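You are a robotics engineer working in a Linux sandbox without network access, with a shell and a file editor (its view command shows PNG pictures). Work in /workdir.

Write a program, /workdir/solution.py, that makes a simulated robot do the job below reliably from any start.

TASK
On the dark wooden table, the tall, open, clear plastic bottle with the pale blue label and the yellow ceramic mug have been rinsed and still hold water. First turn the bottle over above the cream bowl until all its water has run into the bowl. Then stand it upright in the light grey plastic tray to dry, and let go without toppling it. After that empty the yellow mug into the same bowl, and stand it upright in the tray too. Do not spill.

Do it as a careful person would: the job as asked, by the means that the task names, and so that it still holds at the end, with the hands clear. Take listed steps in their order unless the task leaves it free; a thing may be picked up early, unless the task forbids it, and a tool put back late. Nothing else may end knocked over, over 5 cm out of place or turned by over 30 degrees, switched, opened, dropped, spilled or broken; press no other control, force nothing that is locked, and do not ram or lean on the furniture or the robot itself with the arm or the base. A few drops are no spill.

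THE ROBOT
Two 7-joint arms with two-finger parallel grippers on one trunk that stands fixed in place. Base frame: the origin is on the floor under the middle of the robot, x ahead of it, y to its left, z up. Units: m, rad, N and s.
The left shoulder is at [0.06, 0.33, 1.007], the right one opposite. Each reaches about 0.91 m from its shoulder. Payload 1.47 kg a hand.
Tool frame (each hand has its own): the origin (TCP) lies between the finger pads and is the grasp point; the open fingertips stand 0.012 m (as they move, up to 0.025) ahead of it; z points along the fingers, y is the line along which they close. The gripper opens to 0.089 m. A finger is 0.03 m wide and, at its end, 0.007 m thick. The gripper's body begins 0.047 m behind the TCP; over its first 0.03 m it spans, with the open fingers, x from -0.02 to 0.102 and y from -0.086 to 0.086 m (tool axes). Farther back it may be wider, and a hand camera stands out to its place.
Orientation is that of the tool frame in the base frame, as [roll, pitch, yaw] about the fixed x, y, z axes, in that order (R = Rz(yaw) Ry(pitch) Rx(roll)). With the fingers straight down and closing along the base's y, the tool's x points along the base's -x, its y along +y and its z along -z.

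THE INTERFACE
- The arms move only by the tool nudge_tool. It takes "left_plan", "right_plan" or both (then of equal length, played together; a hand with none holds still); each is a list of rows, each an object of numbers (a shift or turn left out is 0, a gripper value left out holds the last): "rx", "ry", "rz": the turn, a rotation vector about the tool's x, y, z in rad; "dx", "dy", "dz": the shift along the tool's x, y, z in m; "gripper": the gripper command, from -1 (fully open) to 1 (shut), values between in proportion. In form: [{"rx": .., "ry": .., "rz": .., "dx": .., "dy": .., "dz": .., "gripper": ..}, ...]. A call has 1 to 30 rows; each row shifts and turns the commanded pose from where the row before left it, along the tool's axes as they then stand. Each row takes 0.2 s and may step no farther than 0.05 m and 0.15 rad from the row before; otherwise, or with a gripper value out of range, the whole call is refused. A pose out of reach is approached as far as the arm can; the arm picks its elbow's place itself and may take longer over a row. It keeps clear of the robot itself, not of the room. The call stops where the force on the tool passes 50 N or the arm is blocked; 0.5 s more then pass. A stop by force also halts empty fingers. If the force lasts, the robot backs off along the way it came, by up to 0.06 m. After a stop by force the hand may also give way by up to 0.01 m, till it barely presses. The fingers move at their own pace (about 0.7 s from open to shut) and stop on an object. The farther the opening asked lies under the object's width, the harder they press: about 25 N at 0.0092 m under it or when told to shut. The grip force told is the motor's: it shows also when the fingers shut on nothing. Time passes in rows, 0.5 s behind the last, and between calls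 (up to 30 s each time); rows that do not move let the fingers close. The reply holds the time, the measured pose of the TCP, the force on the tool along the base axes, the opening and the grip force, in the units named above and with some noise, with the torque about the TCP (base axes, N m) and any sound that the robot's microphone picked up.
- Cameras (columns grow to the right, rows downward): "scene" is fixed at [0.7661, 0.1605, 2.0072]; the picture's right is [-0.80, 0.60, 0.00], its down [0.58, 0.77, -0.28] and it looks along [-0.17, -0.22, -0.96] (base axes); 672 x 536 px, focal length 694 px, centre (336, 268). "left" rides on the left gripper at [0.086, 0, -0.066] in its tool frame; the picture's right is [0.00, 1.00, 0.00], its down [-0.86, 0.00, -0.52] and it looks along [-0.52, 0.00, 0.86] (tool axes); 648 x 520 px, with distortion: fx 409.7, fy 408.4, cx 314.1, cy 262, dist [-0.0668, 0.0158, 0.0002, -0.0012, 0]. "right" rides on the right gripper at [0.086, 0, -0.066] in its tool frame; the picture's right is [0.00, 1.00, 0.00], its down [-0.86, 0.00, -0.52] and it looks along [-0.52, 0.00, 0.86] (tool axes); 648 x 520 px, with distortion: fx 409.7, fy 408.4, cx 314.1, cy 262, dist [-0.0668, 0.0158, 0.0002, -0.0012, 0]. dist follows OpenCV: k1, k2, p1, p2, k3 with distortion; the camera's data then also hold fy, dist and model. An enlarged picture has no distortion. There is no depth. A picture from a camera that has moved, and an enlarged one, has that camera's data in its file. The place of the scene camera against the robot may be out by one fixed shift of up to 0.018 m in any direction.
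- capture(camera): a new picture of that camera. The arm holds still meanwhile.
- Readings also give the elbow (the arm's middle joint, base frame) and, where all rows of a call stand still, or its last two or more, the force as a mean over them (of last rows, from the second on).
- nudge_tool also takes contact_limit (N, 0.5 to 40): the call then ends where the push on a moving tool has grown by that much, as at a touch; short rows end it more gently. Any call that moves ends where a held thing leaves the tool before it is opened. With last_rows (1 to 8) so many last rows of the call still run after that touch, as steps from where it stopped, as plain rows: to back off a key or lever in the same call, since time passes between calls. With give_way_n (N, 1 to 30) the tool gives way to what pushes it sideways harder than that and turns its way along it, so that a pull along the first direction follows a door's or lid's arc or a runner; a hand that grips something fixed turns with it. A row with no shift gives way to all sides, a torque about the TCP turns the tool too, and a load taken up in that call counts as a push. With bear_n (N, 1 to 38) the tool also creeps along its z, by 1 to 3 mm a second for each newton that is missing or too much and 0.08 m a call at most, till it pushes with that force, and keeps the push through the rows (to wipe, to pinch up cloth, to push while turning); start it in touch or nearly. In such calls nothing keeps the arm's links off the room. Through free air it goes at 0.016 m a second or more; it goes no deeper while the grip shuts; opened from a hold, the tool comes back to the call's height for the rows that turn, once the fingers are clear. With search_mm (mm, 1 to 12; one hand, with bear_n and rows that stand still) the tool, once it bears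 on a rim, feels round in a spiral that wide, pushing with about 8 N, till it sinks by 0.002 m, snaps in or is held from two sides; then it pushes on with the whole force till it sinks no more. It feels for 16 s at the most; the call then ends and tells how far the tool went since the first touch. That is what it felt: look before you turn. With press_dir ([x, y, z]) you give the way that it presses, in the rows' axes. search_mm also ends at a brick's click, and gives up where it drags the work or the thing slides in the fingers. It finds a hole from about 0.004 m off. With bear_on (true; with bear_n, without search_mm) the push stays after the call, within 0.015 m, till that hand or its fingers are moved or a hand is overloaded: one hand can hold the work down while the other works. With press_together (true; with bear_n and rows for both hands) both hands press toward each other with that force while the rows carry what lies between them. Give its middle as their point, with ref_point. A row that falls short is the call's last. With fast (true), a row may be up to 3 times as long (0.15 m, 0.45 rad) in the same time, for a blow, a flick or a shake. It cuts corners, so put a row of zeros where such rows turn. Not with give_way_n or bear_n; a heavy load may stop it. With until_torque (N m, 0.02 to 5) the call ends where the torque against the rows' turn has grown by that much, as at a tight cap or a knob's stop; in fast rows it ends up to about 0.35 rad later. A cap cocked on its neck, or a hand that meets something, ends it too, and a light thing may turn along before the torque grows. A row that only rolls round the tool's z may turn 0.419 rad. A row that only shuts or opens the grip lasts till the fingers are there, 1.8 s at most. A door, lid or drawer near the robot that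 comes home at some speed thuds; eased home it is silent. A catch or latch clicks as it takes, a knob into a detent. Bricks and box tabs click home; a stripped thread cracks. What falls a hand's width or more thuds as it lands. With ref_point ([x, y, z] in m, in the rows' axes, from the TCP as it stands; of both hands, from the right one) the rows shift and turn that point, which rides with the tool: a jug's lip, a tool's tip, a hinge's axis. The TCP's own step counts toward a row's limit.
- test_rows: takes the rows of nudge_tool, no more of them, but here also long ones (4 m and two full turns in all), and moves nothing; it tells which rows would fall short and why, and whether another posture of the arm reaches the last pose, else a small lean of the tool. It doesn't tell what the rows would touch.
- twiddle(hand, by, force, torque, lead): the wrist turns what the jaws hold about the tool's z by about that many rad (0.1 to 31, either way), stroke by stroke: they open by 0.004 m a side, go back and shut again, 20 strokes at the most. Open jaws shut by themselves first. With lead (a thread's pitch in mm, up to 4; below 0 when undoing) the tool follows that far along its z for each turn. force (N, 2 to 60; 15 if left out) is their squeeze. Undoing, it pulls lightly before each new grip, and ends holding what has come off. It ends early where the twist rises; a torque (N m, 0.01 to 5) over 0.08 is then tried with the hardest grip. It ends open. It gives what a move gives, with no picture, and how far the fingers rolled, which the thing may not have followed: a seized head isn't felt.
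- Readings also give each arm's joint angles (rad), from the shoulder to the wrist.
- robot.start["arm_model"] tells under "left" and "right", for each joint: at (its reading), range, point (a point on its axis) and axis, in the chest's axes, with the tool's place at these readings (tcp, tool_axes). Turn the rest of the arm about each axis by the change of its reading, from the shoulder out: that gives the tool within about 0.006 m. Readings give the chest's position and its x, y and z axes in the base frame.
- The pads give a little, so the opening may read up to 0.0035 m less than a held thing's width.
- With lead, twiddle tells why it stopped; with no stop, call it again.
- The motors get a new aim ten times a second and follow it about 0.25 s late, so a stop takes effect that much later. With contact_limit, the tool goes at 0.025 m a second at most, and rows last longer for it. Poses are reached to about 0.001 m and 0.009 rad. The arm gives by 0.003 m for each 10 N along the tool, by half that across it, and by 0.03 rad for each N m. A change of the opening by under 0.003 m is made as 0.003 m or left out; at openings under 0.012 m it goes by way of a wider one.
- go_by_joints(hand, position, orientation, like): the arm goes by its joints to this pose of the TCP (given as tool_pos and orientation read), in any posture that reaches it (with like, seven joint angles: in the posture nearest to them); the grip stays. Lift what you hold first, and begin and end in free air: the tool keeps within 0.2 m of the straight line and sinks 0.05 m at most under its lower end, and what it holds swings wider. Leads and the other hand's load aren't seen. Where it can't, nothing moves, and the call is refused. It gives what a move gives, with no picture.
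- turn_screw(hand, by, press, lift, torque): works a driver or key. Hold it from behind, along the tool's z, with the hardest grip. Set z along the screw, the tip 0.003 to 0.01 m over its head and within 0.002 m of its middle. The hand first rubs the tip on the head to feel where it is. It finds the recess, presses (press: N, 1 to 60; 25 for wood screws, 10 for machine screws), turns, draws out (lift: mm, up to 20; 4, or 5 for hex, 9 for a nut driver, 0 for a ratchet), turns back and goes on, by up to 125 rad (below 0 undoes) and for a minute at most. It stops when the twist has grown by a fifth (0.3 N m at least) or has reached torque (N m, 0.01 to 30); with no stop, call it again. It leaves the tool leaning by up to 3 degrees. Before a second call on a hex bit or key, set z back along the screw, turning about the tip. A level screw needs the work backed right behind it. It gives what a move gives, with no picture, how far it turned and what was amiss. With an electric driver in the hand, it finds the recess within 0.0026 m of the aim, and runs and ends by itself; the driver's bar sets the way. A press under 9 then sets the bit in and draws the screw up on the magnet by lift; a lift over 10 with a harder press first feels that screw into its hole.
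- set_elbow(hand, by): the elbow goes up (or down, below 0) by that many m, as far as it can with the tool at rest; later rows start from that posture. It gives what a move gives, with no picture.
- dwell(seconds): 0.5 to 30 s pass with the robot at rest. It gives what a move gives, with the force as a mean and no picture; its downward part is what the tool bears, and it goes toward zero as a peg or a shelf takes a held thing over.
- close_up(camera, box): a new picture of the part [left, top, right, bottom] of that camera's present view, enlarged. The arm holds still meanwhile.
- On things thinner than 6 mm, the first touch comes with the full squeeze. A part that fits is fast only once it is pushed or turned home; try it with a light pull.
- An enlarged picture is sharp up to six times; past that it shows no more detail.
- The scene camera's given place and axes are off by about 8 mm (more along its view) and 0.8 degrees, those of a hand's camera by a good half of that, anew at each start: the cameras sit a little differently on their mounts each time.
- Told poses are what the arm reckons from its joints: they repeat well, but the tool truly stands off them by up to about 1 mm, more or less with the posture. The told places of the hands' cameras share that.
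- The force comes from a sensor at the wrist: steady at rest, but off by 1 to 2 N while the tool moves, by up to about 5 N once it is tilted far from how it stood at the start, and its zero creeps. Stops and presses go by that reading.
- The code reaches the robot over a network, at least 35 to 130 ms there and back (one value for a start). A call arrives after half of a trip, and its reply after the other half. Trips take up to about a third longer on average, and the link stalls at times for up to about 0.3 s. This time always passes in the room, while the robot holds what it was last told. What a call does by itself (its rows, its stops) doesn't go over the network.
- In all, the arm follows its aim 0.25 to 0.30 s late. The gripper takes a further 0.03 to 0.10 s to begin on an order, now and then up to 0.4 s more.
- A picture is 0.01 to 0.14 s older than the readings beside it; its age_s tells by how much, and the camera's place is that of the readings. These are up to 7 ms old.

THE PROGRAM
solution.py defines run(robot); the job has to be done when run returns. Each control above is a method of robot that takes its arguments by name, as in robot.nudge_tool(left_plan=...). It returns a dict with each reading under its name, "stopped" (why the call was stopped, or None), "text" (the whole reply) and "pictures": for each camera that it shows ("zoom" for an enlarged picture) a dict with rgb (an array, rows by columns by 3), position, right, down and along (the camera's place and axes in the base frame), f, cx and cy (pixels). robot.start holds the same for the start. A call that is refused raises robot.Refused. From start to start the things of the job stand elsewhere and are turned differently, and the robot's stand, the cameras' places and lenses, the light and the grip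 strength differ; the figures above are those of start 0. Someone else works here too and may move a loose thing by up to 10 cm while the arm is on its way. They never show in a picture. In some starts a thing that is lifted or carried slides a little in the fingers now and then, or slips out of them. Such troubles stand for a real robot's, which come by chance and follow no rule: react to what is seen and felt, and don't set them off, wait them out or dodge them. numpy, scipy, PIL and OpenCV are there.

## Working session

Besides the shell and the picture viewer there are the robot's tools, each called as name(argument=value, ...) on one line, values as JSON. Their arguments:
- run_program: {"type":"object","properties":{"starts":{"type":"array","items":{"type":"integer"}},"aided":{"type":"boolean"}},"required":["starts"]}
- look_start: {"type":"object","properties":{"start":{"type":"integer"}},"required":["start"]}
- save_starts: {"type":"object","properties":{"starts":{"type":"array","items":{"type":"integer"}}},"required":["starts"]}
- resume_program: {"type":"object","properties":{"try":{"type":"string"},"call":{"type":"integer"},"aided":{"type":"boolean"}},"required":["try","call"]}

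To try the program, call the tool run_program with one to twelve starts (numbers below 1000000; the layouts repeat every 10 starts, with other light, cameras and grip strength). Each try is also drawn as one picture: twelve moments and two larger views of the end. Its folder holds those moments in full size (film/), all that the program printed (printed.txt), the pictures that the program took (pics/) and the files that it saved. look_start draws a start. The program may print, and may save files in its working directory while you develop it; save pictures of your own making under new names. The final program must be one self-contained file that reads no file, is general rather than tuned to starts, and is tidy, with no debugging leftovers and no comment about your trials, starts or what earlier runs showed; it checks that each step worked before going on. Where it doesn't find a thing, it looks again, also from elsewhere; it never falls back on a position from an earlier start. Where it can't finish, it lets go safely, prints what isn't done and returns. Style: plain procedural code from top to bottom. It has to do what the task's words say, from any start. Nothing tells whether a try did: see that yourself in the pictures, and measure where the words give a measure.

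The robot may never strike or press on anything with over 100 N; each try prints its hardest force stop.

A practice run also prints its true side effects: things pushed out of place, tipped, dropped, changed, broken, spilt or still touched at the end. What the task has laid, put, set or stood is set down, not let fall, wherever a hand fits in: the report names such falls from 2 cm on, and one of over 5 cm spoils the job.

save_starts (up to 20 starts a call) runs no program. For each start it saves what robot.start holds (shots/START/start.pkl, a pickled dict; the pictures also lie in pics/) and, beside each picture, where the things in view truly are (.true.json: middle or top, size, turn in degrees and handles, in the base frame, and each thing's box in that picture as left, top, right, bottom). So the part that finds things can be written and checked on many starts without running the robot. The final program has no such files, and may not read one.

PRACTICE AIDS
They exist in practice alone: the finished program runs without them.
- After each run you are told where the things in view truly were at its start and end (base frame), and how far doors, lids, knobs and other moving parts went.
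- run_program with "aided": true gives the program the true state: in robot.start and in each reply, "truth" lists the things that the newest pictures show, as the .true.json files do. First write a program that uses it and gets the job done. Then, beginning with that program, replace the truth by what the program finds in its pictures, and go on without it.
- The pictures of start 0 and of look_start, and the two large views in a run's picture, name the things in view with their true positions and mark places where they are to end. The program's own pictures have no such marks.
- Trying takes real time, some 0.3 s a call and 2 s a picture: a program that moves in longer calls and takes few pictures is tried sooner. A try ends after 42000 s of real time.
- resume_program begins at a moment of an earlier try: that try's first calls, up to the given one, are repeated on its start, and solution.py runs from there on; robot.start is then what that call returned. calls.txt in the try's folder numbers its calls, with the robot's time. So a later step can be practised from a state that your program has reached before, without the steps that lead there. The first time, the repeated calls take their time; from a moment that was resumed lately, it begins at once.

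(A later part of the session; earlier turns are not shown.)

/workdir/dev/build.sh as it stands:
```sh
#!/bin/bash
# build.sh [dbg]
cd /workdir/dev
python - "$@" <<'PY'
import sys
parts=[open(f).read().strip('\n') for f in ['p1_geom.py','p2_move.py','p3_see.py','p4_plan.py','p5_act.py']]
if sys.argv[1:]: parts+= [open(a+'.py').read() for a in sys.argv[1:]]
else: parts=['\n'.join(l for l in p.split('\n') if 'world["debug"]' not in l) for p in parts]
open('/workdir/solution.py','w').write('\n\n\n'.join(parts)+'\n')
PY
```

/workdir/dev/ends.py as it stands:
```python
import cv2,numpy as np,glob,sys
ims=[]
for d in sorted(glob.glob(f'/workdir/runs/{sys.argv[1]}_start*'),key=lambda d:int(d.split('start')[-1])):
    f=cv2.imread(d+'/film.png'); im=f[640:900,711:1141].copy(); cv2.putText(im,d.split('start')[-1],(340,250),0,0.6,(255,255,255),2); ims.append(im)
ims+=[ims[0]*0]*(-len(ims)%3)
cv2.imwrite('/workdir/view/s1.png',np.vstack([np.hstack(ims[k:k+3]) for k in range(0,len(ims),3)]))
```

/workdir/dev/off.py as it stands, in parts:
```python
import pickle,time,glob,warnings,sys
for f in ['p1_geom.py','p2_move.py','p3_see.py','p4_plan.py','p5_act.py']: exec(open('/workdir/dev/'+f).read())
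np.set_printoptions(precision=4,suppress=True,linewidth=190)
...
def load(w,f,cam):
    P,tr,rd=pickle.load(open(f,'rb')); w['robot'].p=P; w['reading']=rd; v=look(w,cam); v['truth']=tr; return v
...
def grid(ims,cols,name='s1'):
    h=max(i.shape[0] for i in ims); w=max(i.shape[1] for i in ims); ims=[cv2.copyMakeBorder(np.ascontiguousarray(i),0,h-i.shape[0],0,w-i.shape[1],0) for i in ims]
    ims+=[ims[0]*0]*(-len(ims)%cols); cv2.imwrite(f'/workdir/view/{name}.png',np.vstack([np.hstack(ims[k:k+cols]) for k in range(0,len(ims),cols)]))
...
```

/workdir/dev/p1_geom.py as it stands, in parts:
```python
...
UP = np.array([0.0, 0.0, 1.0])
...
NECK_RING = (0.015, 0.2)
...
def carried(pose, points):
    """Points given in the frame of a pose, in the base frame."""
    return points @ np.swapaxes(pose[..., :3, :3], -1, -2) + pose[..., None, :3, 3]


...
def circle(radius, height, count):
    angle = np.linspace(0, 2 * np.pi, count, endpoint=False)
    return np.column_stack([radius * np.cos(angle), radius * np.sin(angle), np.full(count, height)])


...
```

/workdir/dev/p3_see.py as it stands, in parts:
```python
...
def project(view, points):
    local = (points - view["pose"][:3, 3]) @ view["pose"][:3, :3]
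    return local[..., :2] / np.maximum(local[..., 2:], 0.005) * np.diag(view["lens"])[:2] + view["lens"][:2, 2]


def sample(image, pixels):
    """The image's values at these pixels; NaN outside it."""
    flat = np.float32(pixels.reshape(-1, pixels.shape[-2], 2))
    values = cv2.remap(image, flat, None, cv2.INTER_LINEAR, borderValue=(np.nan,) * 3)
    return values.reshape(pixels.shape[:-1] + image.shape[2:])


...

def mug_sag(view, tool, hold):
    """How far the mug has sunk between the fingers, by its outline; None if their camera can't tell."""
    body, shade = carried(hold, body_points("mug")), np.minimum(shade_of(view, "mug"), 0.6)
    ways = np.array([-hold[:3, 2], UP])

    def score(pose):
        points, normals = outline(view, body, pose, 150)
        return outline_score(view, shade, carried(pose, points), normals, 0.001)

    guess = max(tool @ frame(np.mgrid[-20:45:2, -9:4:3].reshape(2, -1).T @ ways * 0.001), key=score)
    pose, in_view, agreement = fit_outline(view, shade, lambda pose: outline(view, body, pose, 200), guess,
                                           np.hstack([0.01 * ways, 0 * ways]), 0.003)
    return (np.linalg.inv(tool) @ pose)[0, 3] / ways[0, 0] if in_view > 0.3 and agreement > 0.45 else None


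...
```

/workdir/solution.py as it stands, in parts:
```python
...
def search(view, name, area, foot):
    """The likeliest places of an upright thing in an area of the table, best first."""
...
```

```bash
cd /workdir/dev; cat > t47.py <<'E'
from off import *
def score(view,tool,hold,G,H,N,PCT,mode):
    sags, depths = np.mgrid[-20:71, -16:7:2].reshape(2, -1, 1, 1) * 0.001
    ring = carried(hold, circle(*NECK_RING, 90))
    bands = carried(tool, ring[np.argsort(ring[:, 2])[:N]] - sags * hold[:3, 2] + depths * UP)
    L=view["tint"].mean(2)
    light = np.array([sample(L, project(view, bands + aside * view["pose"][:3, 1])) for aside in (-H, H, -G, G)])
    if mode==0: d=light[:2].min(0) - light[2:].max(0)
    else: d=np.minimum(light[:2].min(0) - light[2:].max(0)+mode, light[:2].min(0) - light[2:].mean(0))
    scores = np.percentile(np.nan_to_num(d), PCT, axis=1)
    return sags.flat[scores.argmax()]*1000,scores.max()
D=[d for d in pickle.load(open('/tmp/held.pkl','rb')) if d['name']=='bottle' and d['off'][0]<80]
R={}
for d in D:
    v=pickle.load(open(f"/tmp/held/{d['i']}.pkl",'rb'))
    for k in [(0.004,0.0008,28,35,0),(0.004,0.0008,36,35,0),(0.004,0.0008,44,40,0),(0.004,0.0008,28,35,0.05),(0.004,0.0008,28,35,0.1),(0.004,0.0008,36,35,0.05),(0.004,0.0008,36,25,0.1),(0.0033,0.0008,28,35,0.05)]:
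        s,sc=score(v,d['tool'],d['hold'],*k); R.setdefault(k,[]).append((d['off'][0],sc,s-d['off'][0]))
np.set_printoptions(precision=3,suppress=True)
for k,a in R.items():
    a=np.array(a); p=a[:,0]>15
    print(k,'slid',np.sort(a[p,1])[:6],'other',np.sort(a[~p,1])[-5:],'err',np.abs(a[p,2]).max().round())
a=np.array(R[0.004,0.0008,28,35,0])
for d,r in zip(D,a):
    if (r[0]<15 and r[1]>0.09) or (r[0]>15 and r[1]<0.15): print(d['f'],r.round(2))
E
time python t47.py
```

```text
(0.004, 0.0008, 28, 35, 0) slid [0.    0.011 0.179 0.192 0.199 0.203] other [0.035 0.037 0.04  0.041 0.041] err 65.0
(0.004, 0.0008, 36, 35, 0) slid [0.    0.    0.159 0.182 0.183 0.185] other [0.018 0.02  0.021 0.025 0.035] err 66.0
(0.004, 0.0008, 44, 40, 0) slid [0.    0.    0.126 0.169 0.176 0.181] other [0.014 0.016 0.018 0.024 0.06 ] err 66.0
(0.004, 0.0008, 28, 35, 0.05) slid [0.037 0.061 0.229 0.233 0.238 0.243] other [0.059 0.059 0.06  0.065 0.068] err 19.0
(0.004, 0.0008, 28, 35, 0.1) slid [0.068 0.099 0.24  0.243 0.251 0.256] other [0.066 0.07  0.07  0.072 0.074] err 20.0
(0.004, 0.0008, 36, 35, 0.05) slid [0.001 0.039 0.197 0.202 0.225 0.227] other [0.045 0.052 0.053 0.055 0.058] err 19.0
(0.004, 0.0008, 36, 25, 0.1) slid [0.    0.024 0.054 0.1   0.103 0.118] other [0.03  0.032 0.037 0.038 0.057] err 66.0
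(0.0033, 0.0008, 28, 35, 0.05) slid [0.017 0.038 0.202 0.204 0.206 0.215] other [0.065 0.065 0.066 0.067 0.067] err 20.0
024_start5/c052_left.pkl [45.62  0.01  0.38]
024_start5/c063_left.pkl [ 45.05   0.   -65.05]
real	0m33.792s
user	0m33.093s
sys	0m0.364s
```

```bash
cd /workdir/dev; cat > t48.py <<'E'
from off import *
D=[d for d in pickle.load(open('/tmp/held.pkl','rb')) if d['name']=='bottle' and 40<d['off'][0]<80]
for d in D: print(d['f'],d['off'].round())
for d in [x for x in D if '024' in x['f']][:1]:
    v=pickle.load(open(f"/tmp/held/{d['i']}.pkl",'rb'))
    for c in (260,305,350):
        for r in range(270,365,7): print(r,v['rgb'][r,c],v['tint'][r,c].round(2),end=' | ')
        print()
ims=[pickle.load(open(f"/tmp/held/{d['i']}.pkl",'rb'))['rgb'][100:420,140:480,::-1] for d in D]
grid(ims,5,'s2')
E
python t48.py
```

```text
021_start3/c044_right.pkl [46. -1.]
021_start3/c054_right.pkl [46. -1.]
021_start3/c056_right.pkl [46. -1.]
021_start3/c066_right.pkl [46. -1.]
021_start3/c070_right.pkl [48. -1.]
021_start3/c082_right.pkl [47. -2.]
021_start3/c090_right.pkl [47. -1.]
024_start5/c052_left.pkl [46. -0.]
024_start5/c063_left.pkl [45.  1.]
270 [147 153 161] [0.08 0.29 0.48] | 277 [173 184 192] [0.23 0.47 0.65] | 284 [189 201 210] [0.31 0.55 0.73] | 291 [201 211 221] [0.38 0.61 0.79] | 298 [251 254 255] [0.6  0.78 0.93] | 305 [250 252 253] [0.6  0.78 0.93] | 312 [253 255 255] [0.6  0.79 0.93] | 319 [240 242 240] [0.55 0.74 0.87] | 326 [217 221 220] [0.46 0.65 0.8 ] | 333 [203 216 229] [0.39 0.63 0.83] | 340 [197 210 220] [0.36 0.6  0.79] | 347 [200 212 224] [0.38 0.61 0.8 ] | 354 [202 215 226] [0.39 0.62 0.81] | 361 [204 216 227] [0.39 0.63 0.82] | 
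270 [183 193 201] [0.3  0.52 0.71] | 277 [185 194 203] [0.3  0.52 0.71] | 284 [190 199 211] [0.32 0.54 0.74] | 291 [197 209 217] [0.36 0.59 0.77] | 298 [201 212 221] [0.38 0.61 0.79] | 305 [255 255 255] [0.61 0.79 0.93] | 312 [255 255 255] [0.61 0.79 0.93] | 319 [255 255 255] [0.61 0.79 0.93] | 326 [240 241 242] [0.55 0.73 0.88] | 333 [223 229 235] [0.48 0.68 0.85] | 340 [206 218 227] [0.4  0.63 0.82] | 347 [205 216 226] [0.4  0.63 0.82] | 354 [211 225 236] [0.43 0.66 0.86] | 361 [214 227 238] [0.44 0.68 0.87] | 
270 [150 159 168] [0.1  0.33 0.52] | 277 [164 172 185] [0.21 0.43 0.64] | 284 [207 221 228] [0.42 0.65 0.83] | 291 [216 228 237] [0.45 0.68 0.86] | 298 [254 255 253] [0.6  0.79 0.92] | 305 [255 255 255] [0.61 0.79 0.93] | 312 [250 250 250] [0.6  0.77 0.92] | 319 [255 255 255] [0.61 0.79 0.93] | 326 [254 255 255] [0.59 0.77 0.92] | 333 [195 207 219] [0.36 0.59 0.79] | 340 [199 211 221] [0.37 0.6  0.79] | 347 [192 206 216] [0.34 0.58 0.77] | 354 [198 209 221] [0.36 0.59 0.79] | 361 [203 216 227] [0.39 0.63 0.82] | 
```

View /workdir/view/s2.png

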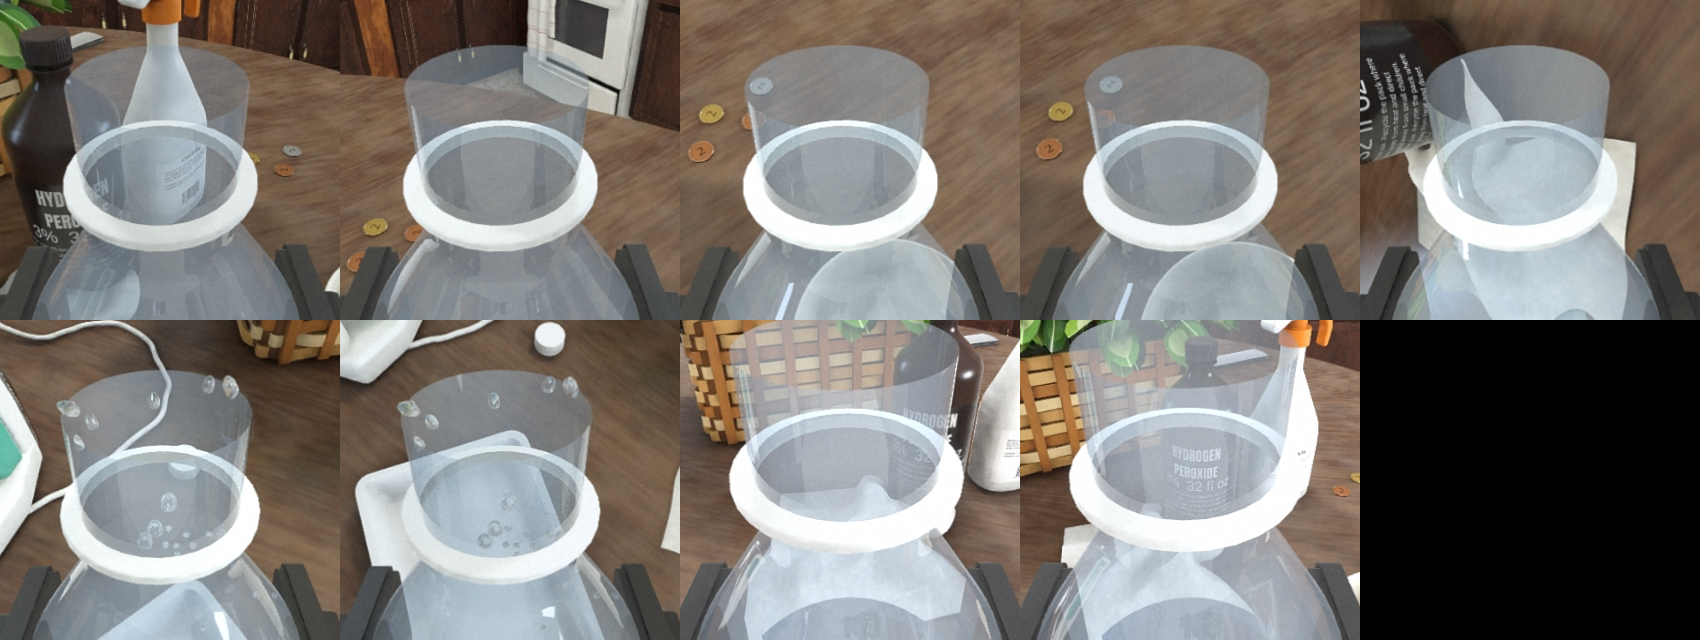

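```bash
cd /workdir/dev; grep "cal " ../runs/024_start5/log.txt ../runs/021_start3/log.txt; cat > t48.py <<'E'
from off import *
D=[d for d in pickle.load(open('/tmp/held.pkl','rb')) if d['name']=='bottle' and 40<d['off'][0]<80]
ims=[]
for d in [D[1],D[-2],D[-1]]:
    v=pickle.load(open(f"/tmp/held/{d['i']}.pkl",'rb')); im=np.ascontiguousarray(v['rgb'][...,::-1]); hold=d['hold']
    im[np.isnan(v['tint'][...,0])]=(255,0,255)
    ring=carried(hold,circle(*NECK_RING,90))-d['off'][0]*0.001*hold[:3,2]+d['off'][1]*0.001*UP
    for p in project(v,carried(d['tool'],ring)): cv2.circle(im,tuple(int(x) for x in p),1,(0,0,255),-1)
    print((np.linalg.inv(d['tool'])@v['pose']).round(4)[:3].ravel(), np.diag(v['lens']))
    ims.append(im)
grid(ims,3,'s2')
E
python t48.py
```

```text
../runs/024_start5/log.txt:  cal left None [-1.287 -5.795  8.415]
../runs/024_start5/log.txt:  cal right None [0.176 0.135 3.414]
../runs/021_start3/log.txt:  cal left None [ 0.45  -4.454 -3.61 ]
../runs/021_start3/log.txt:  cal right None [ 1.475 -5.379  3.14 ]
../runs/021_start3/log.txt:  cal left None [ 0.721 -4.51  -2.835]
../runs/021_start3/log.txt:  cal right None [ 1.481 -5.483  2.885]
../runs/021_start3/log.txt:  cal left None [ 0.586 -4.799 -3.321]
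../runs/021_start3/log.txt:  cal right None [ 1.638 -5.608  2.975]
../runs/021_start3/log.txt:  cal left None [ 0.741 -4.802 -3.212]
../runs/021_start3/log.txt:  cal right None [ 1.749 -5.647  2.773]
[ 0.0012 -0.8566 -0.5161  0.0885  0.9999  0.0017 -0.0006  0.0009  0.0014 -0.516   0.8566 -0.0608] [409.7 408.4   1. ]
[ 0.0013 -0.8564 -0.5162  0.0861  1.      0.0004  0.0021 -0.0021 -0.0017 -0.5163  0.8565 -0.0566] [409.7 408.4   1. ]
[ 0.0011 -0.8556 -0.5174  0.086   1.      0.0006  0.0011 -0.0018 -0.0006 -0.5174  0.8557 -0.0559] [409.7 408.4   1. ]
```

View /workdir/view/s2.png

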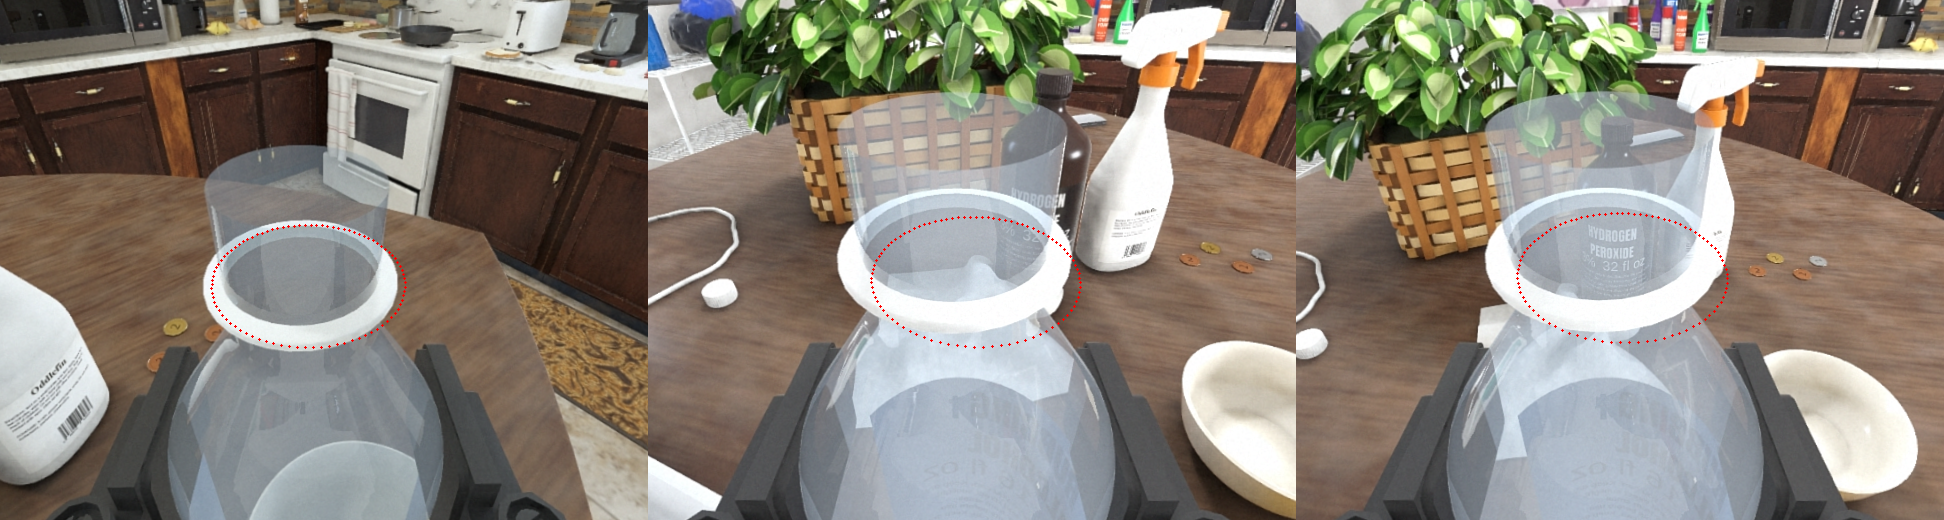

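```bash
cd /workdir/dev; cat > t47.py <<'E'
from off import *
import time
def score(view,tool,hold,G,H,N,PCT,S):
    shifts = np.mgrid[-20:71, -S:S+1:2, -16:7:2].reshape(3, -1).T * 0.001
    ring = carried(hold, circle(*NECK_RING, 90))
    bands = carried(tool, ring[np.argsort(ring[:, 2])[:N]] + (shifts @ [-hold[:3, 2], [0, 1, 0], UP])[:, None])
    L=view["tint"].mean(2)
    light = np.array([sample(L, project(view, bands + aside * view["pose"][:3, 1])) for aside in (-H, H, -G, G)])
    d=light[:2].min(0) - light[2:].max(0)
    scores = np.percentile(np.nan_to_num(d), PCT, axis=1)
    return shifts[scores.argmax()]*1000,scores.max()
D=[d for d in pickle.load(open('/tmp/held.pkl','rb')) if d['name']=='bottle' and d['off'][0]<80]
R={}
for d in D:
    v=pickle.load(open(f"/tmp/held/{d['i']}.pkl",'rb'))
    for k in [(0.004,0.0008,28,35,4),(0.004,0.0008,32,35,4),(0.0045,0.0006,28,35,4)]:
        s,sc=score(v,d['tool'],d['hold'],*k); R.setdefault(k,[]).append((d['off'][0],sc,s[0]-d['off'][0],s[1],s[2]-d['off'][1]))
np.set_printoptions(precision=3,suppress=True)
for k,a in R.items():
    a=np.array(a); p=a[:,0]>15
    print(k,'slid',np.sort(a[p,1])[:6],'other',np.sort(a[~p,1])[-5:],'err',np.abs(a[p,2:]).max(0).round())
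a=np.array(R[0.004,0.0008,28,35,4])
for d,r in zip(D,a):
    if (r[0]<15 and r[1]>0.07) or (r[0]>15 and r[1]<0.18): print(d['f'],r.round(2))
E
time python t47.py
```

```text
(0.004, 0.0008, 28, 35, 4) slid [0.125 0.171 0.192 0.199 0.205 0.208] other [0.041 0.043 0.044 0.049 0.065] err [ 6.  4. 17.]
(0.004, 0.0008, 32, 35, 4) slid [0.118 0.154 0.186 0.191 0.203 0.206] other [0.034 0.037 0.041 0.045 0.064] err [ 6.  4. 17.]
(0.0045, 0.0006, 28, 35, 4) slid [0.131 0.178 0.2   0.22  0.223 0.227] other [0.052 0.053 0.055 0.058 0.06 ] err [ 6.  4. 17.]
024_start5/c052_left.pkl [45.62  0.13  0.38 -2.    6.18]
024_start5/c063_left.pkl [45.05  0.17 -0.05 -4.    5.47]
real	0m49.229s
user	0m37.425s
sys	0m13.089s
```

```bash
cd /workdir/dev; python - <<'E'
s=open('p3_see.py').read()
a=s.index('    sags, depths = np.mgrid'); b=s.index('def mug_sag')
s=s[:a]+'''    shifts = np.mgrid[-20:71, -4:5:2, -16:9:2].reshape(3, -1).T * 0.001
    ring = carried(hold, circle(*NECK_RING, 90))
    bands = carried(tool, ring[np.argsort(ring[:, 2])[:28]] + (shifts @ [-hold[:3, 2], [0, 1, 0], UP])[:, None])
    light = np.array([sample(view["tint"].mean(2), project(view, bands + aside * view["pose"][:3, 1]))
                      for aside in (-0.0006, 0.0006, -0.0045, 0.0045)])
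    scores = np.percentile(np.nan_to_num(light[:2].min(0) - light[2:].max(0)), 35, axis=1)
    return shifts[scores.argmax(), 0] if scores.max() > 0.1 else None


'''+s[b:]
open('p3_see.py','w').write(s)
E
./build.sh; head -12 off.py | cut -c1-160
cat > t49.py <<'E'
from off import *
import time
D=[d for d in pickle.load(open('/tmp/held.pkl','rb'))]
for n,f in(('bottle',bottle_sag),('mug',mug_sag)):
    R=[]; t0=time.process_time()
    for d in D:
        if d['name']!=n or d['off'] is None: continue
        v=pickle.load(open(f"/tmp/held/{d['i']}.pkl",'rb')); s=f(v,d['tool'],d['hold']); R.append((d['off'][0],np.nan if s is None else s*1000))
    a=np.array(R); print(n,len(a),'s each',(time.process_time()-t0)/len(a))
    for lo,hi in((-9,7),(7,15),(15,60),(60,200)):
        b=a[(a[:,0]>lo)&(a[:,0]<=hi)]
        if len(b): e=b[:,1]-b[:,0]; print('  true',lo,hi,len(b),'none',np.isnan(e).sum(),'err',np.round(np.nanpercentile(e,[0,5,50,95,100])) if np.isfinite(e).any() else '')
E
python t49.py
```

```text
import pickle,time,glob,warnings,sys
for f in ['p1_geom.py','p2_move.py','p3_see.py','p4_plan.py','p5_act.py']: exec(open('/workdir/dev/'+f).read())
np.set_printoptions(precision=4,suppress=True,linewidth=190)
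START=pickle.load(open('/workdir/shots/0/start.pkl','rb'))
KEY={'bottle':'rubbing alcohol bottle','mug':'yellow mug','bowl':'prep bowl','tray':'takeout tray'}
class Fake:
    Refused=KeyError
    def test_rows(self,**k): return {'text':'every row is in reach'}
    def capture(self,camera): return {'pictures':{camera:self.p}}
def new_world(): return dict(robot=Fake(),arms={h:arm_model(START,h) for h in HANDS},mount={c:np.eye(4) for c in ('left','right','scene')},wood={},things={},hel
def load(w,f,cam):
    P,tr,rd=pickle.load(open(f,'rb')); w['robot'].p=P; w['reading']=rd; v=look(w,cam); v['truth']=tr; return v
bottle 363 s each 0.0630958703829201
  true -9 7 315 none 315 err 
  true 7 15 5 none 5 err 
  true 15 60 36 none 0 err [-3. -3.  0.  7.  8.]
  true 60 200 7 none 7 err 
mug 248 s each 0.038817550653225806
  true -9 7 223 none 0 err [-10.  -5.  -3.  -2.   1.]
  true 7 15 2 none 0 err [-3. -3. -3. -3. -3.]
  true 15 60 23 none 0 err [-6. -5. -4. -3. -3.]
```

```bash
cd /workdir/dev; cat > t50.py <<'E'
from off import *
D=[d for d in pickle.load(open('/tmp/held.pkl','rb')) if d['name']=='mug' and d['off'] is not None]
R={}
for d in D:
    v=pickle.load(open(f"/tmp/held/{d['i']}.pkl",'rb')); s=mug_sag(v,d['tool'],d['hold']); R.setdefault(d['f'].split('/')[0],[]).append((d['f'].split('/')[1][:4],round(s*1000-d['off'][0],1)))
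for k,a in R.items():
    e=np.array([x[1] for x in a])
    if np.ptp(e)>3.5: print(k,[(a,float(b)) for a,b in a])
print(len(R))
E
python t50.py
```

```text
012_start777 [('c092', -0.1), ('c096', 0.9), ('c110', 1.3), ('c117', -4.1)]
013_start405 [('c128', -4.3), ('c133', -4.3), ('c147', -3.8), ('c154', -10.3)]
023_start3 [('c121', -3.2), ('c123', -3.8), ('c134', -5.6), ('c163', -4.0), ('c165', -3.0), ('c171', -3.5), ('c174', -3.0), ('c177', -4.6), ('c187', -1.9), ('c190', -2.2)]
42
```

```bash
cd /workdir/dev; ./build.sh; cd ..; awk 'length>120{print FILENAME": "FNR": "length}' solution.py; wc -l solution.py; python -m pyflakes solution.py 2>&1 | head; python - <<'E'
import ast,re,collections
s=open('/workdir/solution.py').read(); t=ast.parse(s)
names=collections.Counter(n.id for n in ast.walk(t) if isinstance(n,ast.Name) and isinstance(n.ctx,ast.Load))
defs=[n.name for n in t.body if isinstance(n,(ast.FunctionDef,ast.ClassDef))]+[x.id for n in t.body if isinstance(n,ast.Assign) for tg in n.targets for x in ast.walk(tg) if isinstance(x,ast.Name)]
print('unused',[d for d in defs if not names[d]])
for f in [n for n in t.body if isinstance(n,ast.FunctionDef)]:
    st={x.id for x in ast.walk(f) if isinstance(x,ast.Name) and isinstance(x.ctx,ast.Store)}|{a.arg for a in f.args.args}
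    ld={x.id for x in ast.walk(f) if isinstance(x,ast.Name) and isinstance(x.ctx,ast.Load)}
    if st-ld-{'_'}: print(f.name,st-ld-{'_'})
print([l for l in s.split('\n') if re.search(r'debug|open\(|pickle|truth',l)])
E
grep -n "#" solution.py | grep -v "# ---"; cp solution.py dev/final_025.py
```

```text
1195 solution.py
python3.13: No module named pyflakes
unused ['run']
[]
18:REST = np.array([1.15, -1.1, -0.4, 2.05, -0.85, 1.15, 0.45])  # joint angles with the elbow swung outward
20:GENTLE = 0.03  # the speed at which a vessel is raised
23:# Round things, as (radius, height) from the foot to the top.
35:# How each vessel is held (height of the grip, dip of the fingers, how far the grip stays short
36:# of the axis), and the tilts at which it begins to pour, has all but run out, and drains.
39:# The least slide in the fingers that the hand's camera can tell, and the most with which a vessel is still poured.
41:# How high a vessel is carried. The bottle's neck would catch in the fingers; the mug has nothing to catch it.
325:# Weights on the logarithms of red, green and blue that take the wood to 0 and a thing to about 1.
676:GAPS = (0.025, 0.1)  # kept under a load on its way: the low one, or the high one where the arm needs more room
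1186:        # The bottle has to be standing still, now that the mug has been put beside it.
```

run_program(starts=[80,81,82,83,84,85,86,87,88,89,90,91])

```text
start 80: the program ran to its end; ended at 204 s after 137 calls; force stops 0; side effects: none; picture: runs/025_start80/film.png
truly, at the start (base frame, m): rubbing alcohol bottle middle [0.725, 0.214, 1.059], turned -16.0 degrees; prep bowl middle [0.782, -0.203, 0.978], turned -51.0 degrees; takeout tray middle [0.528, 0.168, 0.967], turned 12.0 degrees; yellow mug middle [0.57, -0.189, 0.998], turned -90.0 degrees; iron heat dial middle [0.65, 0.496, 1.063], turned to 0.0 degrees (shut 0.0, open 270.0)
truly, at the end (base frame, m): rubbing alcohol bottle middle [0.573, 0.193, 1.063], turned 0.0 degrees; prep bowl middle [0.782, -0.203, 0.978], turned -51.0 degrees; takeout tray middle [0.528, 0.168, 0.967], turned 12.0 degrees; yellow mug middle [0.502, 0.148, 1.002], turned -38.0 degrees; iron heat dial middle [0.65, 0.496, 1.063], turned to 0.0 degrees (shut 0.0, open 270.0); steam iron middle [0.647, 0.494, 1.092], turned 22.0 degrees
truly, parts that move: iron heat dial turns from 0 (shut) to 270 (open) degrees: 0 at the start, 0 to 0 on the way, 0 at the end; spray starch bottle trigger turns from 0 (shut) to 20 (open) degrees: -0 at the start, -0 to -0 on the way, -0 at the end
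Done: the bottle is emptied into the bowl.
Done: the bottle stands in the tray.
Done: the mug is emptied into the bowl.
Done: the mug stands in the tray.

start 81: the program ran to its end; ended at 210 s after 146 calls; force stops 0; side effects: none; picture: runs/025_start81/film.png
truly, at the start (base frame, m): rubbing alcohol bottle middle [0.715, 0.22, 1.059], turned 161.0 degrees; prep bowl middle [0.719, -0.155, 0.978], turned 46.0 degrees; takeout tray middle [0.524, 0.172, 0.967], turned -91.0 degrees; yellow mug middle [0.57, -0.189, 0.998], turned -90.0 degrees
truly, at the end (base frame, m): rubbing alcohol bottle middle [0.539, 0.224, 1.063], turned 170.0 degrees; prep bowl middle [0.719, -0.155, 0.978], turned 46.0 degrees; takeout tray middle [0.524, 0.172, 0.967], turned -91.0 degrees; yellow mug middle [0.532, 0.122, 1.002], turned -35.0 degrees; iron heat dial middle [0.65, 0.496, 1.063], turned to 0.0 degrees (shut 0.0, open 270.0); steam iron middle [0.647, 0.494, 1.092], turned 22.0 degrees
truly, parts that move: iron heat dial turns from 0 (shut) to 270 (open) degrees: 0 at the start, 0 to 0 on the way, 0 at the end; spray starch bottle trigger turns from 0 (shut) to 20 (open) degrees: -0 at the start, -0 to -0 on the way, -0 at the end
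Trying again: the mug slid in the fingers
Done: the bottle is emptied into the bowl.
Done: the bottle stands in the tray.
Done: the mug is emptied into the bowl.
Done: the mug stands in the tray.

start 82: the program ran to its end; ended at 198 s after 136 calls; force stops 0; side effects: none; picture: runs/025_start82/film.png
truly, at the start (base frame, m): rubbing alcohol bottle middle [0.716, 0.295, 1.059], turned -173.0 degrees; prep bowl middle [0.662, -0.064, 0.978], turned -59.0 degrees; takeout tray middle [0.52, 0.22, 0.967], turned -90.0 degrees; yellow mug middle [0.52, -0.139, 0.998], turned -90.0 degrees
truly, at the end (base frame, m): rubbing alcohol bottle middle [0.534, 0.266, 1.063], turned -158.0 degrees; prep bowl middle [0.662, -0.064, 0.978], turned -59.0 degrees; takeout tray middle [0.52, 0.22, 0.967], turned -90.0 degrees; yellow mug middle [0.528, 0.163, 1.002], turned -30.0 degrees; iron heat dial middle [0.6, 0.546, 1.063], turned to 0.0 degrees (shut 0.0, open 270.0); steam iron middle [0.597, 0.544, 1.092], turned 22.0 degrees
truly, parts that move: iron heat dial turns from 0 (shut) to 270 (open) degrees: 0 at the start, 0 to 0 on the way, 0 at the end; spray starch bottle trigger turns from 0 (shut) to 20 (open) degrees: -0 at the start, -0 to -0 on the way, -0 at the end
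Done: the bottle is emptied into the bowl.
Done: the bottle stands in the tray.
Done: the mug is emptied into the bowl.
Done: the mug stands in the tray.

start 83: the program ran to its end; ended at 206 s after 143 calls; force stops 0; side effects: none; picture: runs/025_start83/film.png
truly, at the start (base frame, m): rubbing alcohol bottle middle [0.677, -0.026, 1.059], turned -109.0 degrees; prep bowl middle [0.734, -0.218, 0.978], turned -173.0 degrees; takeout tray middle [0.533, 0.22, 0.967], turned -121.0 degrees; yellow mug middle [0.57, -0.189, 0.998], turned -90.0 degrees
truly, at the end (base frame, m): rubbing alcohol bottle middle [0.574, 0.257, 1.063], turned -79.0 degrees; prep bowl middle [0.734, -0.218, 0.978], turned -173.0 degrees; takeout tray middle [0.533, 0.22, 0.967], turned -121.0 degrees; yellow mug middle [0.52, 0.172, 1.002], turned -52.0 degrees; iron heat dial middle [0.65, 0.496, 1.063], turned to 0.0 degrees (shut 0.0, open 270.0); steam iron middle [0.647, 0.495, 1.092], turned 22.0 degrees
truly, parts that move: iron heat dial turns from 0 (shut) to 270 (open) degrees: 0 at the start, 0 to 0 on the way, 0 at the end; spray starch bottle trigger turns from 0 (shut) to 20 (open) degrees: -0 at the start, -0 to -0 on the way, -0 at the end
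Done: the bottle is emptied into the bowl.
Done: the bottle stands in the tray.
Done: the mug is emptied into the bowl.
Done: the mug stands in the tray.

start 84: the program ran to its end; ended at 261 s after 201 calls; force stops 0; side effects: none; picture: runs/025_start84/film.png
truly, at the start (base frame, m): rubbing alcohol bottle middle [0.78, 0.226, 1.059], turned -109.0 degrees; prep bowl middle [0.729, -0.146, 0.978], turned -148.0 degrees; takeout tray middle [0.536, 0.222, 0.967], turned 100.0 degrees; yellow mug middle [0.57, -0.189, 0.998], turned -90.0 degrees
truly, at the end (base frame, m): rubbing alcohol bottle middle [0.54, 0.27, 1.063], turned -90.0 degrees; prep bowl middle [0.729, -0.146, 0.978], turned -148.0 degrees; takeout tray middle [0.536, 0.222, 0.967], turned 100.0 degrees; yellow mug middle [0.555, 0.17, 1.002], turned -21.0 degrees; iron heat dial middle [0.65, 0.496, 1.063], turned to 0.0 degrees (shut 0.0, open 270.0); steam iron middle [0.647, 0.494, 1.092], turned 22.0 degrees
truly, parts that move: iron heat dial turns from 0 (shut) to 270 (open) degrees: 0 at the start, 0 to 0 on the way, 0 at the end; spray starch bottle trigger turns from 0 (shut) to 20 (open) degrees: -0 at the start, -0 to -0 on the way, -0 at the end
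Trying again: the bottle slid in the fingers
Trying again: the mug slid in the fingers
Trying again: the mug slid in the fingers
Done: the bottle is emptied into the bowl.
Done: the bottle stands in the tray.
Done: the mug is emptied into the bowl.
Done: the mug stands in the tray.

start 85: the program ran to its end; ended at 251 s after 175 calls; force stops 0; side effects: none; picture: runs/025_start85/film.png
truly, at the start (base frame, m): rubbing alcohol bottle middle [0.796, 0.197, 1.059], turned 72.0 degrees; prep bowl middle [0.772, -0.244, 0.978], turned 59.0 degrees; takeout tray middle [0.553, 0.135, 0.967], turned 82.0 degrees; yellow mug middle [0.62, -0.239, 0.998], turned -90.0 degrees
truly, at the end (base frame, m): rubbing alcohol bottle middle [0.573, 0.183, 1.063], turned 80.0 degrees; prep bowl middle [0.772, -0.244, 0.978], turned 59.0 degrees; takeout tray middle [0.553, 0.135, 0.967], turned 82.0 degrees; yellow mug middle [0.555, 0.084, 1.002], turned -38.0 degrees; iron heat dial middle [0.7, 0.446, 1.063], turned to 0.0 degrees (shut 0.0, open 270.0); steam iron middle [0.697, 0.445, 1.092], turned 22.0 degrees
truly, parts that move: iron heat dial turns from 0 (shut) to 270 (open) degrees: 0 at the start, 0 to 0 on the way, 0 at the end; spray starch bottle trigger turns from 0 (shut) to 20 (open) degrees: -0 at the start, -0 to -0 on the way, -0 at the end
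Done: the bottle is emptied into the bowl.
Done: the bottle stands in the tray.
Done: the mug is emptied into the bowl.
Done: the mug stands in the tray.

start 86: the program ran to its end; ended at 205 s after 141 calls; force stops 0; side effects: none; picture: runs/025_start86/film.png
truly, at the start (base frame, m): rubbing alcohol bottle middle [0.775, 0.289, 1.059], turned 36.0 degrees; prep bowl middle [0.729, -0.111, 0.978], turned -64.0 degrees; takeout tray middle [0.529, 0.258, 0.967], turned 14.0 degrees; yellow mug middle [0.57, -0.139, 0.998], turned -90.0 degrees
truly, at the end (base frame, m): rubbing alcohol bottle middle [0.571, 0.281, 1.063], turned 30.0 degrees; prep bowl middle [0.729, -0.111, 0.978], turned -64.0 degrees; takeout tray middle [0.529, 0.258, 0.967], turned 14.0 degrees; yellow mug middle [0.505, 0.237, 1.002], turned -36.0 degrees; iron heat dial middle [0.65, 0.546, 1.063], turned to 0.0 degrees (shut 0.0, open 270.0)
truly, parts that move: iron heat dial turns from 0 (shut) to 270 (open) degrees: 0 at the start, 0 to 0 on the way, 0 at the end; spray starch bottle trigger turns from 0 (shut) to 20 (open) degrees: -0 at the start, -0 to -0 on the way, -0 at the end
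Trying again: the bottle slid in the fingers
Done: the bottle is emptied into the bowl.
Done: the bottle stands in the tray.
Done: the mug is emptied into the bowl.
Done: the mug stands in the tray.

start 87: the program ran to its end; ended at 203 s after 136 calls; force stops 0; side effects: none; picture: runs/025_start87/film.png
truly, at the start (base frame, m): rubbing alcohol bottle middle [0.816, 0.178, 1.059], turned 179.0 degrees; prep bowl middle [0.766, -0.187, 0.978], turned -66.0 degrees; takeout tray middle [0.59, 0.143, 0.967], turned -107.0 degrees; yellow mug middle [0.62, -0.239, 0.998], turned -90.0 degrees
truly, at the end (base frame, m): rubbing alcohol bottle middle [0.621, 0.184, 1.063], turned -159.0 degrees; prep bowl middle [0.766, -0.187, 0.978], turned -66.0 degrees; takeout tray middle [0.59, 0.143, 0.967], turned -107.0 degrees; yellow mug middle [0.584, 0.09, 1.002], turned -46.0 degrees; iron heat dial middle [0.7, 0.446, 1.063], turned to 0.0 degrees (shut 0.0, open 270.0); steam iron middle [0.697, 0.445, 1.092], turned 22.0 degrees
truly, parts that move: iron heat dial turns from 0 (shut) to 270 (open) degrees: 0 at the start, 0 to 0 on the way, 0 at the end; spray starch bottle trigger turns from 0 (shut) to 20 (open) degrees: -0 at the start, -0 to -0 on the way, -0 at the end
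Done: the bottle is emptied into the bowl.
Done: the bottle stands in the tray.
Done: the mug is emptied into the bowl.
Done: the mug stands in the tray.

start 88: the program ran to its end; ended at 207 s after 136 calls; force stops 0; side effects: none; picture: runs/025_start88/film.png
truly, at the start (base frame, m): rubbing alcohol bottle middle [0.678, 0.338, 1.059], turned 5.0 degrees; prep bowl middle [0.74, -0.128, 0.978], turned -92.0 degrees; takeout tray middle [0.571, 0.166, 0.967], turned -102.0 degrees; yellow mug middle [0.62, -0.189, 0.998], turned -90.0 degrees
truly, at the end (base frame, m): rubbing alcohol bottle middle [0.594, 0.212, 1.063], turned -8.0 degrees; prep bowl middle [0.74, -0.128, 0.978], turned -92.0 degrees; takeout tray middle [0.571, 0.166, 0.967], turned -102.0 degrees; yellow mug middle [0.568, 0.115, 1.002], turned -38.0 degrees; iron heat dial middle [0.7, 0.496, 1.063], turned to 0.0 degrees (shut 0.0, open 270.0)
truly, parts that move: iron heat dial turns from 0 (shut) to 270 (open) degrees: 0 at the start, 0 to 0 on the way, 0 at the end; spray starch bottle trigger turns from 0 (shut) to 20 (open) degrees: -0 at the start, -0 to -0 on the way, -0 at the end
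Done: the bottle is emptied into the bowl.
Done: the bottle stands in the tray.
Done: the mug is emptied into the bowl.
Done: the mug stands in the tray.

start 89: the program ran to its end; ended at 258 s after 173 calls; force stops 0; side effects: none; picture: runs/025_start89/film.png
truly, at the start (base frame, m): rubbing alcohol bottle middle [0.782, 0.212, 1.059], turned 72.0 degrees; prep bowl middle [0.808, -0.234, 0.978], turned 122.0 degrees; takeout tray middle [0.589, 0.212, 0.967], turned -79.0 degrees; yellow mug middle [0.62, -0.189, 0.998], turned -90.0 degrees
truly, at the end (base frame, m): rubbing alcohol bottle middle [0.598, 0.265, 1.063], turned 80.0 degrees; prep bowl middle [0.808, -0.234, 0.978], turned 122.0 degrees; takeout tray middle [0.589, 0.212, 0.967], turned -79.0 degrees; yellow mug middle [0.611, 0.163, 1.002], turned -22.0 degrees; iron heat dial middle [0.7, 0.496, 1.063], turned to 0.0 degrees (shut 0.0, open 270.0)
truly, parts that move: iron heat dial turns from 0 (shut) to 270 (open) degrees: 0 at the start, 0 to 0 on the way, 0 at the end; spray starch bottle trigger turns from 0 (shut) to 20 (open) degrees: -0 at the start, -0 to -0 on the way, -0 at the end
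Done: the bottle is emptied into the bowl.
Done: the bottle stands in the tray.
Done: the mug is emptied into the bowl.
Done: the mug stands in the tray.

start 90: the program ran to its end; ended at 205 s after 139 calls; force stops 0; side effects: none; picture: runs/025_start90/film.png
truly, at the start (base frame, m): rubbing alcohol bottle middle [0.725, 0.214, 1.059], turned -16.0 degrees; prep bowl middle [0.782, -0.203, 0.978], turned -51.0 degrees; takeout tray middle [0.528, 0.168, 0.967], turned 12.0 degrees; yellow mug middle [0.57, -0.189, 0.998], turned -90.0 degrees
truly, at the end (base frame, m): rubbing alcohol bottle middle [0.572, 0.19, 1.063], turned -1.0 degrees; prep bowl middle [0.782, -0.203, 0.978], turned -51.0 degrees; takeout tray middle [0.528, 0.168, 0.967], turned 12.0 degrees; yellow mug middle [0.499, 0.147, 1.002], turned -38.0 degrees; iron heat dial middle [0.65, 0.496, 1.063], turned to 0.0 degrees (shut 0.0, open 270.0); steam iron middle [0.647, 0.495, 1.092], turned 22.0 degrees
truly, parts that move: iron heat dial turns from 0 (shut) to 270 (open) degrees: 0 at the start, 0 to 0 on the way, 0 at the end; spray starch bottle trigger turns from 0 (shut) to 20 (open) degrees: -0 at the start, -0 to -0 on the way, -0 at the end
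Done: the bottle is emptied into the bowl.
Done: the bottle stands in the tray.
Done: the mug is emptied into the bowl.
Done: the mug stands in the tray.

start 91: the program ran to its end; ended at 207 s after 137 calls; force stops 0; side effects: none; picture: runs/025_start91/film.png
truly, at the start (base frame, m): rubbing alcohol bottle middle [0.715, 0.22, 1.059], turned 161.0 degrees; prep bowl middle [0.719, -0.155, 0.978], turned 46.0 degrees; takeout tray middle [0.524, 0.172, 0.967], turned -91.0 degrees; yellow mug middle [0.57, -0.189, 0.998], turned -90.0 degrees
truly, at the end (base frame, m): rubbing alcohol bottle middle [0.539, 0.222, 1.063], turned 163.0 degrees; prep bowl middle [0.719, -0.155, 0.978], turned 46.0 degrees; takeout tray middle [0.524, 0.172, 0.967], turned -91.0 degrees; yellow mug middle [0.529, 0.12, 1.001], turned -36.0 degrees; iron heat dial middle [0.65, 0.496, 1.063], turned to 0.0 degrees (shut 0.0, open 270.0); steam iron middle [0.647, 0.494, 1.092], turned 22.0 degrees
truly, parts that move: iron heat dial turns from 0 (shut) to 270 (open) degrees: 0 at the start, 0 to 0 on the way, 0 at the end; spray starch bottle trigger turns from 0 (shut) to 20 (open) degrees: -0 at the start, -0 to -0 on the way, -0 at the end
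Done: the bottle is emptied into the bowl.
Done: the bottle stands in the tray.
Done: the mug is emptied into the bowl.
Done: the mug stands in the tray.
```

```bash
cd /workdir/dev; python ends.py 025; ls ../runs/025_start84 ../runs/025_start84/film; ls ../runs/025_start84/pics | wc -l; ls ../runs/025_start84/pics | tail -8
```

```text
../runs/025_start84:
calls.txt
film
film.png
pics
printed.txt
solution.py

../runs/025_start84/film:
00_0s.png
01_42s.png
02_69s.png
03_99s.png
04_123s.png
05_135s.png
06_177s.png
07_201s.png
08_229s.png
09_238s.png
10_260s.png
11_261s.png
186
216_left.json
216_left.png
217_right.json
217_right.png
218_scene.json
218_scene.png
219_scene.json
219_scene.png
```

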